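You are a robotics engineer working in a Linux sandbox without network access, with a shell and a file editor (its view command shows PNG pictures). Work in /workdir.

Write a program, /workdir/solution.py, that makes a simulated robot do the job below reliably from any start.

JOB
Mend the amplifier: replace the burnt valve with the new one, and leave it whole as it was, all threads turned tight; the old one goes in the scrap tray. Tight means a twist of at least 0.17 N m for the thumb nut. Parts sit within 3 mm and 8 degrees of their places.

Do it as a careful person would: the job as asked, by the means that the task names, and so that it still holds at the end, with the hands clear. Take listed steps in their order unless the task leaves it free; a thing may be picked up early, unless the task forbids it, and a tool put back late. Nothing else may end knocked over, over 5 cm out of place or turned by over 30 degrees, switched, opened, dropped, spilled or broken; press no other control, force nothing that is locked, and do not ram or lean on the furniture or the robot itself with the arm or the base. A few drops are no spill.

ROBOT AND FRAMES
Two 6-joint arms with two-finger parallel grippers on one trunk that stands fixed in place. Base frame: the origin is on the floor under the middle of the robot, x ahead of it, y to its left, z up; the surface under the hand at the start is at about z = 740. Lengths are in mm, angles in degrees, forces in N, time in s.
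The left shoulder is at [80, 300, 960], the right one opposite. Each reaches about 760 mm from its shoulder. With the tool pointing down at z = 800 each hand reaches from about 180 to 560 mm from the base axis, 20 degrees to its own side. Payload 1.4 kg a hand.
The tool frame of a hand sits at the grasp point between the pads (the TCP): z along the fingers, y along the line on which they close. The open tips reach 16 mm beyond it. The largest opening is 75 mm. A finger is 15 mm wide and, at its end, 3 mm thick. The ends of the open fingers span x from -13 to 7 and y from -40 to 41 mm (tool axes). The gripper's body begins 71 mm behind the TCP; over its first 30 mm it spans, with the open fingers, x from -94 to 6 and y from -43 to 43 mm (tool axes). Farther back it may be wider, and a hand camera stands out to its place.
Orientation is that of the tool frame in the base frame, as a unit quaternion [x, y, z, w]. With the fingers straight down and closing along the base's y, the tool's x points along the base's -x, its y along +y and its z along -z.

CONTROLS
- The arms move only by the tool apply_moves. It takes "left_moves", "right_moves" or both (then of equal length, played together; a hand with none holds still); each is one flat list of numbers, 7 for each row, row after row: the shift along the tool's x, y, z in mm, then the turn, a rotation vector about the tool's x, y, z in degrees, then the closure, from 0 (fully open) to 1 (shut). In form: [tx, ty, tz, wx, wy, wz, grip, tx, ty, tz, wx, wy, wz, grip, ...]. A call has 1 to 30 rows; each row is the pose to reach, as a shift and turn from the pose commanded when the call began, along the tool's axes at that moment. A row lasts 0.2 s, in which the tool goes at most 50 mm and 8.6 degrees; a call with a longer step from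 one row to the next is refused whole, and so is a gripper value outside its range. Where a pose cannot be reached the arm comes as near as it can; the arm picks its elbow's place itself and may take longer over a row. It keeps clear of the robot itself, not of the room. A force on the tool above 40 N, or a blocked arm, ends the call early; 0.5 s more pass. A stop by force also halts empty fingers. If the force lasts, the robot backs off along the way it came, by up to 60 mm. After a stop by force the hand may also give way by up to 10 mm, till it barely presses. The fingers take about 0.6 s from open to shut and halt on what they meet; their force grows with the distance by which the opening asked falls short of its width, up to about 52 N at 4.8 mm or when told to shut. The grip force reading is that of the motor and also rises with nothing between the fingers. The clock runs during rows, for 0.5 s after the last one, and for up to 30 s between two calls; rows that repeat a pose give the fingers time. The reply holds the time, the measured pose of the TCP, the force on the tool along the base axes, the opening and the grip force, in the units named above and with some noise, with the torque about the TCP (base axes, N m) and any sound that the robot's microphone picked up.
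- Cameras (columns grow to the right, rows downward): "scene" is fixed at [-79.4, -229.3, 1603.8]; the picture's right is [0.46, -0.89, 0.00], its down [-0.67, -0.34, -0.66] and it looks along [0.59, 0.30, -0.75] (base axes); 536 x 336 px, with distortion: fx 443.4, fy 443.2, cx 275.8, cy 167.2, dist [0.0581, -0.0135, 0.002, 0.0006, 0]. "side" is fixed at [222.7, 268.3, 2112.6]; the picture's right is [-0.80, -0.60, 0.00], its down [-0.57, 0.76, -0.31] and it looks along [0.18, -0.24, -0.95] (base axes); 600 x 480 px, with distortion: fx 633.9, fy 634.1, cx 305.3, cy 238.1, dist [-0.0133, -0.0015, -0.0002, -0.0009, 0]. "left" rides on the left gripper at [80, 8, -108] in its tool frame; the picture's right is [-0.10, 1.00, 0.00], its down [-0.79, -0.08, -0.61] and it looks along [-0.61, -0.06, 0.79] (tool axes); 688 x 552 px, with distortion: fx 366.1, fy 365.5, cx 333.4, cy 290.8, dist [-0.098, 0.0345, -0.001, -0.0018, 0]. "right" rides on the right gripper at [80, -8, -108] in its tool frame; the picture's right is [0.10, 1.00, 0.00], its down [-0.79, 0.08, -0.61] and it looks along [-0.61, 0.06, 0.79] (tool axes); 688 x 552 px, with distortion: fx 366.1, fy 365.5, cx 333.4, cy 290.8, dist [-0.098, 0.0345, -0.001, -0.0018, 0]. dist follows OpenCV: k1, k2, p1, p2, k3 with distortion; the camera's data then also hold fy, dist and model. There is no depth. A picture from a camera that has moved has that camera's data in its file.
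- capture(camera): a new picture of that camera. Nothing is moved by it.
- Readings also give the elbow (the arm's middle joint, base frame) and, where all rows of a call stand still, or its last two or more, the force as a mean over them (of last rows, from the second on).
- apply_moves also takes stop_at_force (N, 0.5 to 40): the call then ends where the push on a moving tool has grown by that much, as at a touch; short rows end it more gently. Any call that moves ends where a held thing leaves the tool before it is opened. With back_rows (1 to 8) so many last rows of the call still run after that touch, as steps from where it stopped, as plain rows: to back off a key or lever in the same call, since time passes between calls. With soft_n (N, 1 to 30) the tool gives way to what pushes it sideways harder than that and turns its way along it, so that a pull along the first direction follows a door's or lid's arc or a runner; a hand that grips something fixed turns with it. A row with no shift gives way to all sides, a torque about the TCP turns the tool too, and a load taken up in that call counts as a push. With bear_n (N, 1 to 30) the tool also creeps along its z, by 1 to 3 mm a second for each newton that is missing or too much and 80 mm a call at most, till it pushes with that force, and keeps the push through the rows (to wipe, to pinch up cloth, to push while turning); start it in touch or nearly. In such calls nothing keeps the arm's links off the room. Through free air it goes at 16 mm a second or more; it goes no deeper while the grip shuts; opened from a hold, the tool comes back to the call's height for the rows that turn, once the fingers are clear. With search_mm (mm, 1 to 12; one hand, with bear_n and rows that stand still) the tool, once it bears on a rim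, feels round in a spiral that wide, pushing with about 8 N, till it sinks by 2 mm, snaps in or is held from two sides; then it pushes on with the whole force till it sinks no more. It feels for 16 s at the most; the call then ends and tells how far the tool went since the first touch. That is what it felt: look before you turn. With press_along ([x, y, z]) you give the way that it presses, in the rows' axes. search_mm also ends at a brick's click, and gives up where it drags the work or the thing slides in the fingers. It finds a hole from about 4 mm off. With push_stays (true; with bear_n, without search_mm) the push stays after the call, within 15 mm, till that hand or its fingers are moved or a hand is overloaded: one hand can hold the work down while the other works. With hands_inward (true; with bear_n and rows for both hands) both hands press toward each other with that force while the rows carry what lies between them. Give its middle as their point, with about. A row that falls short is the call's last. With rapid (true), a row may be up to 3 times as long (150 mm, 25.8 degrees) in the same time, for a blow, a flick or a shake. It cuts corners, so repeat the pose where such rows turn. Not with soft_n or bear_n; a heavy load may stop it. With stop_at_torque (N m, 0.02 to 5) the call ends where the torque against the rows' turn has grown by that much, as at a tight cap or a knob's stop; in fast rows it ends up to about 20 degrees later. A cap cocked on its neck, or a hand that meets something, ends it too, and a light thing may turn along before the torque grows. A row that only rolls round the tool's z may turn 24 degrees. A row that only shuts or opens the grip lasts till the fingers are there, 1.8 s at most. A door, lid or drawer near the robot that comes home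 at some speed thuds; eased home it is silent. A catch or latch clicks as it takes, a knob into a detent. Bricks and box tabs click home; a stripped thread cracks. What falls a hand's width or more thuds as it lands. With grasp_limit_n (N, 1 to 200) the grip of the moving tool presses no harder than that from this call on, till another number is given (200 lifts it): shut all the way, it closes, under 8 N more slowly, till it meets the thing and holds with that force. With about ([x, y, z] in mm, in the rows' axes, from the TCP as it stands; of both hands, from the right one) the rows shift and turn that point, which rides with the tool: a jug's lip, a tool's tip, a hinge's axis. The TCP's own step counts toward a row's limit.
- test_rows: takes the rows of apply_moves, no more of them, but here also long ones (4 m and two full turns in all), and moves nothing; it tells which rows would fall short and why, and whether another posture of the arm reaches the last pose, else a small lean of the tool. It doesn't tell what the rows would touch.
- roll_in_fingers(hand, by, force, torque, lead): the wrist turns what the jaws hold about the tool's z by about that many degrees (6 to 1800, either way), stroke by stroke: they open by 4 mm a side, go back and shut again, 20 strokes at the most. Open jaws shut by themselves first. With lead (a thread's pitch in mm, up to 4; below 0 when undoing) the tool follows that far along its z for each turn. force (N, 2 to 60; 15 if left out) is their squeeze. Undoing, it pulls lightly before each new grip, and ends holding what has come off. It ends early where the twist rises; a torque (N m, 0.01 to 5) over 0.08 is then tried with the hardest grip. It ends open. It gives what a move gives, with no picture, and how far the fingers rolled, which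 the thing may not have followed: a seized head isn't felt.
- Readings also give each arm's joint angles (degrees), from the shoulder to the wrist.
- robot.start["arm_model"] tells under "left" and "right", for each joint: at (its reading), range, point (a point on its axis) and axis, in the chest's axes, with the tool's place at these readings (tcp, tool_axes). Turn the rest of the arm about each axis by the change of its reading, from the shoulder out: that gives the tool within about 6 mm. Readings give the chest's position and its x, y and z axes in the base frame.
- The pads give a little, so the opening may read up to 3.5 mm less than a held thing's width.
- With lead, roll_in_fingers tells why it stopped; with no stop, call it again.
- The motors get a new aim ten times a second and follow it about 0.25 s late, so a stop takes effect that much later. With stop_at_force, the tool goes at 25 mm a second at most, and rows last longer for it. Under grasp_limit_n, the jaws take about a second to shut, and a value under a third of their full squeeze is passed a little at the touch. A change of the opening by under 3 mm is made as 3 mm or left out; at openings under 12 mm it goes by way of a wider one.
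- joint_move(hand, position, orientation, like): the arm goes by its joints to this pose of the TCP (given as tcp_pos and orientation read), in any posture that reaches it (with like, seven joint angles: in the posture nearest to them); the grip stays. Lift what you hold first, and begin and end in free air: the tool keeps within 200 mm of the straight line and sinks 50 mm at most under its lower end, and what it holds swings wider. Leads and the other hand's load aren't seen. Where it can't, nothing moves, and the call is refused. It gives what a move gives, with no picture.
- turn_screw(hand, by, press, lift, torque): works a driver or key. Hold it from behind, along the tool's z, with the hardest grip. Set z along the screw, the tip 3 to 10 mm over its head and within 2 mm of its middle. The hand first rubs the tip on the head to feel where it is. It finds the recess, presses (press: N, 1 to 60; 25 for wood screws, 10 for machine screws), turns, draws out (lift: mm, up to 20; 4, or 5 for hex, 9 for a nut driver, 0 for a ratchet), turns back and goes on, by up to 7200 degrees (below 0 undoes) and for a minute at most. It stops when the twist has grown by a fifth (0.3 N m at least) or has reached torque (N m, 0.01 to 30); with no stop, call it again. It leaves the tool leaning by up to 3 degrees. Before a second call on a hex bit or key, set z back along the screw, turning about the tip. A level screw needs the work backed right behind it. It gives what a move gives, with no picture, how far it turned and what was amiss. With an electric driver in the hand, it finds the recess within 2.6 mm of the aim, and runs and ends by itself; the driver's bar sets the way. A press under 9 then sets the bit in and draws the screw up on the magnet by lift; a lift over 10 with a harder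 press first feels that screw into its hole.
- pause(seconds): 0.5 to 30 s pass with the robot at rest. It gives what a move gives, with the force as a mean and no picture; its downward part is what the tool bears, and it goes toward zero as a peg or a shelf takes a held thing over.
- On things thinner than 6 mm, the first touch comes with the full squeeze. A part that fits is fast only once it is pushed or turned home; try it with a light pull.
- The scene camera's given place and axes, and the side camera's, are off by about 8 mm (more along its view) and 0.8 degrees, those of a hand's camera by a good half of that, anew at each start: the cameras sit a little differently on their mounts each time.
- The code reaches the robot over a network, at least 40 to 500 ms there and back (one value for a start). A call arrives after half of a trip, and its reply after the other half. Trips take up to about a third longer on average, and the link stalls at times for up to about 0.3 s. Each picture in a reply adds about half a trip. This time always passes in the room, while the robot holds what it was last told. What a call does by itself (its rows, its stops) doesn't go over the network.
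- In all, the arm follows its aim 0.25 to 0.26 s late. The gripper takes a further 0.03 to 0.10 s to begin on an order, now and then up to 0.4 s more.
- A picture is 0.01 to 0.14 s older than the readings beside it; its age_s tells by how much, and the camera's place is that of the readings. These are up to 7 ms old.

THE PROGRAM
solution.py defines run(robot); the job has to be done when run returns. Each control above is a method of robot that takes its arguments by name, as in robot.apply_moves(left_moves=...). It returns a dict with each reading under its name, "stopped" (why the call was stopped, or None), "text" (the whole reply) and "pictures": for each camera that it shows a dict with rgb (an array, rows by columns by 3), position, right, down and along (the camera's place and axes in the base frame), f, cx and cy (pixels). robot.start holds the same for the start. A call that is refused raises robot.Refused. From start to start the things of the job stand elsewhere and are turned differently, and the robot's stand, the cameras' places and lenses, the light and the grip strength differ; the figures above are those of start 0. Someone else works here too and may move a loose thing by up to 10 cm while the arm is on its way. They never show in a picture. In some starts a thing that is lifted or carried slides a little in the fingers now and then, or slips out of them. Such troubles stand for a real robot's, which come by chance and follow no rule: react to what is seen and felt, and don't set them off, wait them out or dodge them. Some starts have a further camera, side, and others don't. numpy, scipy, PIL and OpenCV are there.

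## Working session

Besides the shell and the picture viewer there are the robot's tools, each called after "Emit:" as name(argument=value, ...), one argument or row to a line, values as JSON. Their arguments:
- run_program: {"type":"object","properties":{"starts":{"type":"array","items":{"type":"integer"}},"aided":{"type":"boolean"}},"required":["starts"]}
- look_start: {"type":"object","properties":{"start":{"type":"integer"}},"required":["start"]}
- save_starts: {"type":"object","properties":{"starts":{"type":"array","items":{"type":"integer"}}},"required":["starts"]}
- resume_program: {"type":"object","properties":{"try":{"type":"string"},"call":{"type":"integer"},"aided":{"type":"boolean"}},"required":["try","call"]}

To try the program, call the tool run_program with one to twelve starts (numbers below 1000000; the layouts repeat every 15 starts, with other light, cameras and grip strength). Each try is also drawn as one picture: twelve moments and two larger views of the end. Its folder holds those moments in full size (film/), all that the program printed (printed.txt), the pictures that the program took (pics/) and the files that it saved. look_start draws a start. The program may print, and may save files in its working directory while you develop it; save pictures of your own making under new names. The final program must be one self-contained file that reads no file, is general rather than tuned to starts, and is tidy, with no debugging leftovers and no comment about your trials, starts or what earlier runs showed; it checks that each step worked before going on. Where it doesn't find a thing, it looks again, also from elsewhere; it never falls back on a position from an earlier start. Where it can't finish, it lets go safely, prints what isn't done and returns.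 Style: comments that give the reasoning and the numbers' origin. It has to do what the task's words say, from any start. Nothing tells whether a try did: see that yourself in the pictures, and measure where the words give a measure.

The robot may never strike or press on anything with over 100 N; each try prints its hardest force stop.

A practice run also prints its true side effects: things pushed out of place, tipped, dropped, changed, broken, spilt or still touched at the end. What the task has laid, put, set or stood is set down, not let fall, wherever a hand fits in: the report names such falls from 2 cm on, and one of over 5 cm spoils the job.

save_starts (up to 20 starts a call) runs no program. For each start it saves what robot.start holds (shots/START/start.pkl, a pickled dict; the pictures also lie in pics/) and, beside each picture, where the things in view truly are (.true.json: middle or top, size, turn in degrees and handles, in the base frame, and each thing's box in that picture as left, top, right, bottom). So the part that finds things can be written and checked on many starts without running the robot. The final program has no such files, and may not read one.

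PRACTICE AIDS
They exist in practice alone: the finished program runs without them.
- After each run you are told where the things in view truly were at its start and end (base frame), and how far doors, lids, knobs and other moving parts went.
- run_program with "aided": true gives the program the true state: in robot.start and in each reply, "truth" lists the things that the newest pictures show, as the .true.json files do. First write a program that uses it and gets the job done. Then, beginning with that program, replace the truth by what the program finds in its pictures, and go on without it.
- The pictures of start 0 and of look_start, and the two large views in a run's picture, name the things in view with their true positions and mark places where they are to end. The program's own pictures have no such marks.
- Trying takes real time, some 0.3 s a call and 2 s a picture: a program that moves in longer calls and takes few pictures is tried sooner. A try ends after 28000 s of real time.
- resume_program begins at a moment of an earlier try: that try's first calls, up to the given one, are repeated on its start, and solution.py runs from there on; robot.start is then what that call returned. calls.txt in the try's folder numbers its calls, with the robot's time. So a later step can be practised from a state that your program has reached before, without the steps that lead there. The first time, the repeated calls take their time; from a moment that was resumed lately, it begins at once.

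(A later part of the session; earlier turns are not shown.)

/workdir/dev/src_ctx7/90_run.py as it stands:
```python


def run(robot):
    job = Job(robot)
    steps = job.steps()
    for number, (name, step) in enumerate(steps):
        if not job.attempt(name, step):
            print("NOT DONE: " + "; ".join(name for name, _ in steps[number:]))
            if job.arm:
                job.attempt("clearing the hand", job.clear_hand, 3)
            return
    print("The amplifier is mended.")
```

```bash
cd /workdir && ls -la src dev | head -100 && wc -l src/*.py solution.py
```

```text
dev:
total 1052
drwxr-xr-x  4 agent agent   4096 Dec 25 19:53 .
drwxr-xr-x 11 agent agent   4096 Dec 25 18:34 ..
-rw-r--r--  1 agent agent 206834 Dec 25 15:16 004_start0.pkl
-rw-r--r--  1 agent agent 206637 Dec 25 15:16 004_start2.pkl
-rw-r--r--  1 agent agent 206980 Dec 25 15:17 004_start3.pkl
drwxr-xr-x  2 agent agent   4096 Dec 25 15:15 __pycache__
-rw-r--r--  1 agent agent   2197 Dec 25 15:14 ba.py
-rw-r--r--  1 agent agent   6133 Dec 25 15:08 base.py
-rw-r--r--  1 agent agent   1820 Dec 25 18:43 bf.py
-rw-r--r--  1 agent agent   2292 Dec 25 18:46 bg.py
-rw-r--r--  1 agent agent   2132 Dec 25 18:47 bh.py
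-rw-r--r--  1 agent agent   1911 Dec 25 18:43 bl.py
-rw-r--r--  1 agent agent   1076 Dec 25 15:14 col.py
-rw-r--r--  1 agent agent   1279 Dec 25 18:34 ds.py
-rw-r--r--  1 agent agent    362 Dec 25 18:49 ed.py
-rw-r--r--  1 agent agent   2555 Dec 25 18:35 eq.py
-rw-r--r--  1 agent agent   1278 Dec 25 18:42 err.py
-rw-r--r--  1 agent agent   2462 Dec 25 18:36 es.py
-rw-r--r--  1 agent agent   1061 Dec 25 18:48 et.py
-rw-r--r--  1 agent agent   2047 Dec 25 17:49 ev.py
-rw-r--r--  1 agent agent    404 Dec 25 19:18 exp.py
-rw-r--r--  1 agent agent    881 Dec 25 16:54 f1.py
-rw-r--r--  1 agent agent    998 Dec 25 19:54 fa.py
-rw-r--r--  1 agent agent   1332 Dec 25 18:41 g7.py
-rw-r--r--  1 agent agent   1087 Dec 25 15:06 kin0.py
-rw-r--r--  1 agent agent   1182 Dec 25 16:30 lay.py
-rwxr-xr-x  1 agent agent    308 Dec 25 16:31 lg.sh
-rw-r--r--  1 agent agent    965 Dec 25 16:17 m1.py
-rw-r--r--  1 agent agent    891 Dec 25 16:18 m2.py
-rw-r--r--  1 agent agent    910 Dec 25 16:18 m3.py
-rw-r--r--  1 agent agent   1192 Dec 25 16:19 m4.py
-rw-r--r--  1 agent agent    342 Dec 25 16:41 m5.py
-rw-r--r--  1 agent agent   1440 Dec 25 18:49 mc.py
-rw-r--r--  1 agent agent   3122 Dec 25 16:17 meas.py
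-rw-r--r--  1 agent agent    784 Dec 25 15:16 model0.py
-rw-r--r--  1 agent agent    818 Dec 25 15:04 mont.py
-rw-r--r--  1 agent agent    784 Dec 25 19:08 mv.py
-rw-r--r--  1 agent agent   9582 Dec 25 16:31 old_60.py
-rw-r--r--  1 agent agent   1521 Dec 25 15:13 ortho.py
-rw-r--r--  1 agent agent   1012 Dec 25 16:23 p1.py
-rw-r--r--  1 agent agent    772 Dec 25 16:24 p2.py
-rw-r--r--  1 agent agent    735 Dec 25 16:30 p3.py
-rw-r--r--  1 agent agent   1263 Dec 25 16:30 p4.py
-rw-r--r--  1 agent agent   1045 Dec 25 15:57 pic.py
-rw-r--r--  1 agent agent    974 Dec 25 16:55 plot.py
-rw-r--r--  1 agent agent   2202 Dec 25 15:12 poses3.pkl
-rw-r--r--  1 agent agent   2202 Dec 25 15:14 poses3b.pkl
-rw-r--r--  1 agent agent    611 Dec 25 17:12 q1.py
-rw-r--r--  1 agent agent    807 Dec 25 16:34 s1.py
-rw-r--r--  1 agent agent   1080 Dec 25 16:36 s2.py
-rw-r--r--  1 agent agent 136912 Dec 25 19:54 sol.py
drwxr-xr-x  2 agent agent   4096 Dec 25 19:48 src_ctx7
-rw-r--r--  1 agent agent    489 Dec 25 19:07 st.py
-rw-r--r--  1 agent agent    718 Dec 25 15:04 summ.py
-rw-r--r--  1 agent agent    673 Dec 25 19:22 t.py
-rw-r--r--  1 agent agent    354 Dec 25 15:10 t1.py
-rw-r--r--  1 agent agent    537 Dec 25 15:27 t10.py
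-rw-r--r--  1 agent agent    487 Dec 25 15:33 t11.py
-rw-r--r--  1 agent agent    432 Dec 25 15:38 t12.py
-rw-r--r--  1 agent agent   1165 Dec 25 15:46 t13.py
-rw-r--r--  1 agent agent    894 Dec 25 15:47 t14.py
-rw-r--r--  1 agent agent    838 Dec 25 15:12 t2.py
-rw-r--r--  1 agent agent    636 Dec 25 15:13 t3.py
-rw-r--r--  1 agent agent   1637 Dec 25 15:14 t4.py
-rw-r--r--  1 agent agent    720 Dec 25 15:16 t5.py
-rw-r--r--  1 agent agent   1549 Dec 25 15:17 t6.py
-rw-r--r--  1 agent agent    450 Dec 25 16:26 t7.py
-rw-r--r--  1 agent agent   2567 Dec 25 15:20 t8.py
-rw-r--r--  1 agent agent    331 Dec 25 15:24 t9.py
-rw-r--r--  1 agent agent   9523 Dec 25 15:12 track.py
-rw-r--r--  1 agent agent   1796 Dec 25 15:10 vis.py
-rw-r--r--  1 agent agent   9553 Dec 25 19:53 wrap.py
-rw-r--r--  1 agent agent    735 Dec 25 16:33 zz.py

src:
total 156
drwxr-xr-x  2 agent agent  4096 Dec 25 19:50 .
drwxr-xr-x 11 agent agent  4096 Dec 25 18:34 ..
-rw-r--r--  1 agent agent  6168 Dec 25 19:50 10_geometry.py
-rw-r--r--  1 agent agent 17160 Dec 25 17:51 20_vision.py
-rw-r--r--  1 agent agent 18950 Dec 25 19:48 30_arm.py
-rw-r--r--  1 agent agent  7782 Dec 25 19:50 40_parts.py
-rw-r--r--  1 agent agent 36487 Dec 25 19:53 50_job.py
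-rw-r--r--  1 agent agent  8685 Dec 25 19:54 52_fallen.py
-rw-r--r--  1 agent agent 13118 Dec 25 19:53 55_valves.py
-rw-r--r--  1 agent agent 13881 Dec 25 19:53 60_nuts.py
-rw-r--r--  1 agent agent  4983 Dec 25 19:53 80_steps.py
-rw-r--r--  1 agent agent   152 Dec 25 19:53 90_run.py
   181 src/10_geometry.py
   313 src/20_vision.py
   352 src/30_arm.py
   141 src/40_parts.py
   663 src/50_job.py
   136 src/52_fallen.py
   254 src/55_valves.py
   267 src/60_nuts.py
   104 src/80_steps.py
     6 src/90_run.py
  2586 solution.py
  5003 total
```

```bash
cd /workdir && cat src/80_steps.py src/90_run.py && cat dev/wrap.py && cat build.py
```

```text
    # -- when something goes wrong

    def recover(self, missing):
        """Get the hand free, and stop trusting the place of what has gone missing."""
        arm, thing = self.arm, self.held
        if thing and abs(arm.opening - thing.width) > 3.5:
            thing.pose = arm.pose @ self.grasp
            self.press(0)
            self.held, arm.load, missing = None, [], thing
        if missing not in (None, self.chassis, self.held):
            self.lose(missing)
        if self.held:
            # What doesn't follow a pull of 20 mm (8 N) is fast in a socket or on a thread.
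            low = arm.pose
            self.press(-thing.weight)
            if slack(arm.joints_for(raised(low, 20))) > 0:
                self.rise(20, step=4)
                if arm.pose[2, 3] < low[2, 3] + 8:
                    self.let_go()
        if not self.held:
            arm.relax()
            arm.open_to(max(arm.opening, 36))
            self.back_off()
            if missing is self.chassis:
                self.locate_amplifier()

    def regain(self):
        """Find what is lost.  The burnt valve may already be where it belongs."""
        if self.lost is self.old and self.tray_is_filled():
            self.lost, self.scrapped = None, True
        elif self.lost:
            self.retrieve(self.lost)

    def put_down(self):
        """Leave the held thing on a free part of the table."""
        thing = self.held
        if thing is self.cage:
            return self.park_cage()
        if thing in self.nuts:
            places, costs = self.nut_places(thing, 60)
        else:
            places = np.array([lying(*apply(self.room, (x, y, 0))[:2], yaw)
                               for x in range(-300, 130, 30) for y in range(-260, -80, 30) for yaw in range(0, 360, 20)])
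            places, costs = turned(places[np.argsort(-self.free_places(thing, places))[:200]], 15), 0.0
        merit, place = self.best_place(thing, self.grasp, places, 30, costs)
        if merit < -0.9:
            raise Trouble("no place for the %s" % thing.name)
        self.set_down(place)

    def clear_hand(self):
        if self.held:
            self.put_down()
        self.travel(frame((280, 300 * SIDE[self.arm.hand], 985), attitude(0, 10)))

    def attempt(self, name, step, *arguments, tries=6, seek=True):
        """Each step can be begun anew from whatever state a failed try has left.  Returns whether it worked."""
        for _ in range(tries):
            try:
                trouble, self.trouble = self.trouble, None
                if trouble and self.things:
                    self.recover(getattr(trouble, "missing", None))
                if seek:
                    self.regain()
                step(*arguments)
                return True
            except Exception as trouble:    # whatever it is, the arm must not be left in the work
                self.trouble = trouble
                print("%s: %s" % (name, trouble))
        return False

    # -- the whole job

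    def on_nuts(self, name, step):
        """Do a step for both nuts.  One that has fallen out of sight or reach is left for later."""
        for nut, side in zip(self.nuts, (1, -1)):
            if not self.attempt(name, step, nut, side, tries=4):
                if self.held or self.seated(nut, self.stud(side)):
                    return False
                self.lost = None
        return True

    def mend(self):
        do = self.attempt
        ready = (do("finding the amplifier", self.find_work) and do("measuring the arm", self.calibrate)
                 and do("finding the loose parts", self.survey) and do("standing the new valve", self.stand_valve))
        # A nut that has fallen behind the cage can only be got at with the cage off.  If that happens
        # while the nuts go back on, it takes a second round.
        for _ in range(2):
            ready = (ready and self.on_nuts("taking off a nut", self.remove_nut) and do("taking off the cage", self.park_cage)
                     and do("scrapping the burnt valve", self.scrap_valve) and do("fitting the new valve", self.fit_valve)
                     and self.on_nuts("gathering a nut", lambda nut, _: self.park_nut(nut)))
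            at_hand = all(self.on_table(nut) for nut in self.nuts)
            ready = ready and do("putting back the cage", self.replace_cage) and self.on_nuts("screwing on a nut", self.replace_nut)
            if not ready or not at_hand or len(self.tight) == len(self.nuts):
                break
        if self.arm:
            do("clearing the hand", self.clear_hand, seek=False)

    def undone(self):
        states = {"the burnt valve is not in the tray": self.scrapped, "the new valve is not fitted": self.fitted,
                  "the cage is not on": self.closed, "a nut is not on tight": len(self.tight) == len(self.nuts),
                  "the hand is not clear": not self.trouble}
        return [what for what, done in states.items() if not done]


def run(robot):
    job = Job(robot)
    job.mend()
    print("NOT DONE: " + "; ".join(job.undone()) if job.undone() else "The amplifier is mended.")


# ======== development wrapper
import pickle as _pk, os as _os, time as _time, traceback as _tb
np.set_printoptions(precision=2, suppress=True, linewidth=200)
_W = dict(n=0, quiet=False, t=0, f=None, shown=0, truth=None)
def LOG(*a):
    if _W["f"] is None: _W["f"] = open("log.txt", "w")
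    a = [round(float(x), 2) if isinstance(x, (float, np.floating)) else x for x in a]
    print("[%d %.0fs]" % (_W["n"], _W["t"]), *a, file=_W["f"], flush=True)
def TRUTH(name):
    return [t for t in _W["truth"] or [] if name in t["name"]]
def MINE(job):
    if "M" not in _W:
        c = [t for t in job.robot.start["truth"] if t["name"] == "valve cage"][0]
        M = job.room @ inv(placed(*c["centre"][:2], c["yaw"]))
        if not job.things: return M
        _W["M"] = M
    return _W["M"]
def TRUE(job, thing):
    """truth minus belief of a thing's centre, and both tilts"""
    name, centre = {"cage": ("valve cage", (0, 0, 860)), "nut": ("thumb nut", (0, 0, 7))}.get(thing.name, (thing.name, (0, 0, 32)))
    pose = job.arm.pose @ job.grasp if job.held is thing else thing.pose
    ts = [t for t in _W["truth"] or [] if name in t["name"] and "centre" in t]
    if not ts: return None
    off = lambda t: apply(MINE(job), t["centre"]) - apply(pose, centre)
    t = min(ts, key=lambda t: norm(off(t)))
    return "off %s z %d tilt %s/%.1f yaw %d/%d" % (off(t).round(1), t["centre"][2], t.get("tilt"), between(pose[:3, 2], UP), t["yaw"], bearing(pose[:2, 0]))
def SHOW(tag, view, found, *more):
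    im = cv2.LUT(view.rgb[..., ::-1].copy(), (255 * (np.arange(256) / 255) ** .7).astype(np.uint8))
    cv2.drawContours(im, cv2.findContours(view.hidden, cv2.RETR_LIST, cv2.CHAIN_APPROX_SIMPLE)[0], -1, (120, 60, 0), 1)
    for f in (found,) + more:
        if f:
            for p, w, s in zip(view.project(apply(f.motion, f.outline.points)), f.weights, f.seen):
                if s: cv2.circle(im, tuple(np.int32(p * 16)), 10, (0, 255, 0) if w > .25 else (255, 0, 255), -1, cv2.LINE_AA, 4)
    _os.makedirs("dbg", exist_ok=True); _W["shown"] += 1
    if found:
        px = view.project(apply(found.motion, found.outline.points)); c = (px.min(0) + px.max(0)) / 2; h = max((px.max(0) - px.min(0)).max() / 2 + 25, 60); k = 230 / h
        z = cv2.warpAffine(cv2.LUT(view.rgb[..., ::-1].copy(), (255 * (np.arange(256) / 255) ** .7).astype(np.uint8)), np.array([[k, 0, (h - c[0]) * k], [0, k, (h - c[1]) * k]]), (460, 460), flags=cv2.INTER_CUBIC)
        for p, w, s in zip((px - c + h) * k, found.weights, found.seen):
            if s: cv2.circle(z, tuple(np.int32(p * 16)), 16, (0, 255, 0) if w > .25 else (255, 0, 255), -1, cv2.LINE_AA, 4)
        cv2.putText(z, "%d %s %.2f" % (_W["n"], tag, found.quality), (3, 14), 0, .5, (0, 255, 255)); cv2.imwrite("dbg/z%04d_%03d.jpg" % (_W["n"], _W["shown"]), z, [1, 93])
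    cv2.imwrite("dbg/%04d_%03d_%s.jpg" % (_W["n"], _W["shown"], tag), im, [1, 93])
def _watch(job, r):
    import copy
    arm = copy.copy(job.arm); arm.read(r); pose = arm.pose; last = _W.setdefault("last", {})
    for t in r["truth"]:
        if "centre" not in t or t["name"] == "leaflet": continue
        c = apply(MINE(job), t["centre"]).round(1); name = t["name"]
        near = norm(c - pose[:3, 3]) < (90 if "cage" in name else 60)
        mine = job.held is not None and job.held.name in name and near
        if name == "thumb nut":
            mine = mine and norm(c - pose[:3, 3]) < 25
            if mine: name = "held nut"
            else:
                old = last.setdefault("nuts", [])
                if len(old) > 1 and not near and not any(norm(c - o) < 9 for o in old): LOG("EVENT nut at", c, "tilt", t.get("tilt"))
                old.append(c) if not any(norm(c - o) < 2 for o in old) else None
                continue
        rel = apply(inv(pose), c)
        if name in last:
            n, c0, rel0, mine0, near0, t0 = last[name]
            if mine and mine0 and _W["n"] - n < 4:
                if norm(rel - rel0) > 3 and arm.closure == 1: LOG("EVENT slide", name, (rel - rel0).round(1), "z", c[2], "tilt", t0.get("tilt"), t.get("tilt"))
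            elif name != "held nut" and not mine0 and not mine and norm(c - c0) > (12 if near or near0 else 3): LOG("EVENT moved", name, c0, c, t0.get("yaw"), t.get("yaw"), "since", n, "hand", pose[:3, 3].round())
            elif name != "held nut" and mine0 and not mine and norm(c - c0) > 19: LOG("EVENT fell", name, c0, c, t.get("tilt"))
        last[name] = (_W["n"], c, rel, mine, near, t)
class _Done(BaseException): pass
class _Robot:
    def __init__(s, robot, replay=None):
        s.robot, s.log = robot, []
        s.old = _pk.load(open("/workdir/runs/%s/log.pkl" % replay, "rb")) if replay else None
        s.start = s.old["start"] if replay else robot.start
        s.Refused = robot.Refused if robot else RuntimeError
        _W["truth"] = s.start.get("truth")
    def __getattr__(s, name):
        def call(**kw):
            _W["n"] += 1
            if s.robot is None:
                if _W["n"] > len(s.old["log"]): raise _Done()
                e = s.old["log"][_W["n"] - 1]
                if e["name"] != name: LOG("replay differs", e["name"], name); raise _Done()
                r = e["r"]
            else:
                try: r = getattr(s.robot, name)(**kw)
                except s.Refused as x: r = dict(refused=str(x))
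            s.log.append(dict(name=name, kw=kw, r=r))
            if "refused" in r: LOG("REFUSED", name, r["refused"]); raise s.Refused(r["refused"])
            _W["t"] = r.get("time", _W["t"]); _W["truth"] = r.get("truth", _W["truth"])
            x = [l for l in r["text"].split("\n") if not l.startswith(("left_", "right_", "chest", "time", "taken")) and "joints allow" not in l]
            if x: LOG("  TEXT", name, x)
            if "left_tcp_pos" in r and r.get("truth") and _W.get("job") and _W["job"].things: _watch(_W["job"], r)
            return r
        return call
def _freeze(job):
    seen = {}
    def f(x):
        if isinstance(x, (Arm, Thing)):
            if id(x) not in seen:
                seen[id(x)] = None
                seen[id(x)] = (type(x).__name__, {k: f(v) for k, v in x.__dict__.items() if k not in ("robot", "fixed_edges")})
            return ("@", id(x))
        if isinstance(x, Exception): return None
        if isinstance(x, list): return [f(v) for v in x]
        if isinstance(x, dict): return {k: f(v) for k, v in x.items() if k != "pictures"}
        return x
    return dict(job=f({k: v for k, v in job.__dict__.items() if k != "robot"}), seen=seen, n=_W["n"])
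def _thaw(job, st):
    objs = {i: Arm(job.robot, d["hand"]) if c == "Arm" else Thing(d["name"], d["pose"]) for i, (c, d) in st["seen"].items()}
    def f(x):
        if isinstance(x, tuple) and len(x) == 2 and isinstance(x[0], str) and x[0] == "@": return objs[x[1]]
        if isinstance(x, list): return [f(v) for v in x]
        if isinstance(x, dict): return {k: f(v) for k, v in x.items()}
        return x
    for i, (c, d) in st["seen"].items():
        if c == "Arm": d.setdefault("sure", True)
    for i, (c, d) in st["seen"].items(): objs[i].__dict__.update({k: f(v) for k, v in d.items() if c == "Arm" or k not in MODELS[d["name"]]})
    for o in objs.values():
        if isinstance(o, Arm):
            o.robot = job.robot
            if o.sent is None: o.sent, o.sure = o.q, False
    job.__dict__.update(f(st["job"])); _W["n"] = st["n"]
_run, _attempt, _look = run, Job.attempt, Job.look
def _save(job, tag):
    _pk.dump(dict(_freeze(job), k=_W["k"]), open("state_%s.pkl" % tag, "wb"))
def _marked_look(job):
    if "k" in _W: _save(job, "c%d" % _W["n"])
    return _look(job)
Job.look = _marked_look
_retrieve = Job.retrieve
def _marked_retrieve(job, thing):
    if "k" in _W: job.lose(thing); _save(job, "r%d" % _W["n"])
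    return _retrieve(job, thing)
Job.retrieve = _marked_retrieve
def run(robot, replay=REPLAY, first=UPTO):
    if replay and "," in replay:
        i = [x.split("_")[1] for x in replay.split(",")].index(_os.path.basename(_os.getcwd()).split("_")[1])
        replay, first = replay.split(",")[i], (str(first).split(",") * 20)[i]
    r = _Robot(robot, replay); t = _time.time()
    S = dict(k=-1, begin=0)
    def attempt(job, name, step, *args, **kw):
        S["k"] += 1; k = S["k"]
        if k == 0:
            _W["job"] = job
            if replay and str(first) != "0":
                st = _pk.load(open("/workdir/runs/%s/state_%s.pkl" % (replay, first), "rb"))
                _thaw(job, st); r.log = r.old["log"][:_W["n"]]; S["begin"] = st["k"] if "k" in st else int(first)
                _W["truth"] = r.log[-1]["r"].get("truth")
        if k < S["begin"]: return True
        if k >= LAST: raise _Done()
        _W["k"] = k; _save(job, k); LOG("STEP", k, name, "call", _W["n"], "real", _time.time() - t)
        if "_hook" in globals(): _hook(job, k)
        return _attempt(job, name, step, *args, **kw)
    Job.attempt = attempt
    def _print(*a):
        import sys, builtins
        x = sys.exc_info()[1]
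        if isinstance(x, Trouble): LOG("TROUBLE", x, [f.name for f in _tb.extract_tb(x.__traceback__)][1:])
        elif x: LOG("CRASH", _tb.format_exc())
        else: LOG("PRINT", *a)
        builtins.print(*a)
    globals()["print"] = _print
    try: _run(r)
    except _Done: LOG("replay ends")
    except Trouble as x: print(x)
    except Exception: LOG(_tb.format_exc()); print(_tb.format_exc()[-600:])
    finally:
        LOG("real time", _time.time() - t)
        if robot: _pk.dump(dict(start=r.start, log=r.log), open("log.pkl", "wb"))
"""build.py [RUN K [LAST]] -> dev solution.py (restoring RUN's state before step K; RUN '-' = none); build.py final ; build.py off RUN K -> offline replay in /workdir/off"""
import sys,glob,ast,os,shutil,pickle
src=''.join(open(f).read() for f in sorted(glob.glob('/workdir/src/*.py')))
a=sys.argv[1:]
def dev(rep,k,last=99): return src+(open('/workdir/dev/exp.py').read() if os.environ.get('EXP') else '')+open('/workdir/dev/wrap.py').read().replace('REPLAY',repr(rep)).replace('UPTO',repr(k)).replace('LAST',str(last))
if a[:1]==['final']:
    lines=src.split('\n');drop=set()
    for n in ast.walk(ast.parse(src)):
        if isinstance(n,ast.Expr) and isinstance(n.value,ast.Call) and getattr(n.value.func,'id','') in('LOG','SHOW'): drop|=set(range(n.lineno-1,n.end_lineno))
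    out='\n'.join(l for i,l in enumerate(lines) if i not in drop);ast.parse(out);assert 'TRUTH' not in out and 'TRUE(' not in out
    open('/workdir/solution.py','w').write(out)
elif a[:1]==['off']:
    shutil.rmtree('/workdir/off',ignore_errors=True);os.makedirs('/workdir/off');os.chdir('/workdir/off')
    open('off.py','w').write(dev(a[1],a[2] if a[2:] else 0));import runpy;runpy.run_path('off.py')['run'](None)
else:
    rep=a[0] if a and a[0]!='-' else None
    open('/workdir/solution.py','w').write(dev(rep,a[1] if a else 0,int(a[2]) if a[2:] else 99))
    for r,k in zip(rep.split(','),a[1].split(',')*20) if rep else []: print('resume',r,'call',pickle.load(open('/workdir/runs/%s/state_%s.pkl'%(r,k),'rb'))['n'])
open('/workdir/dev/sol.py','w').write(dev(None,0))
```

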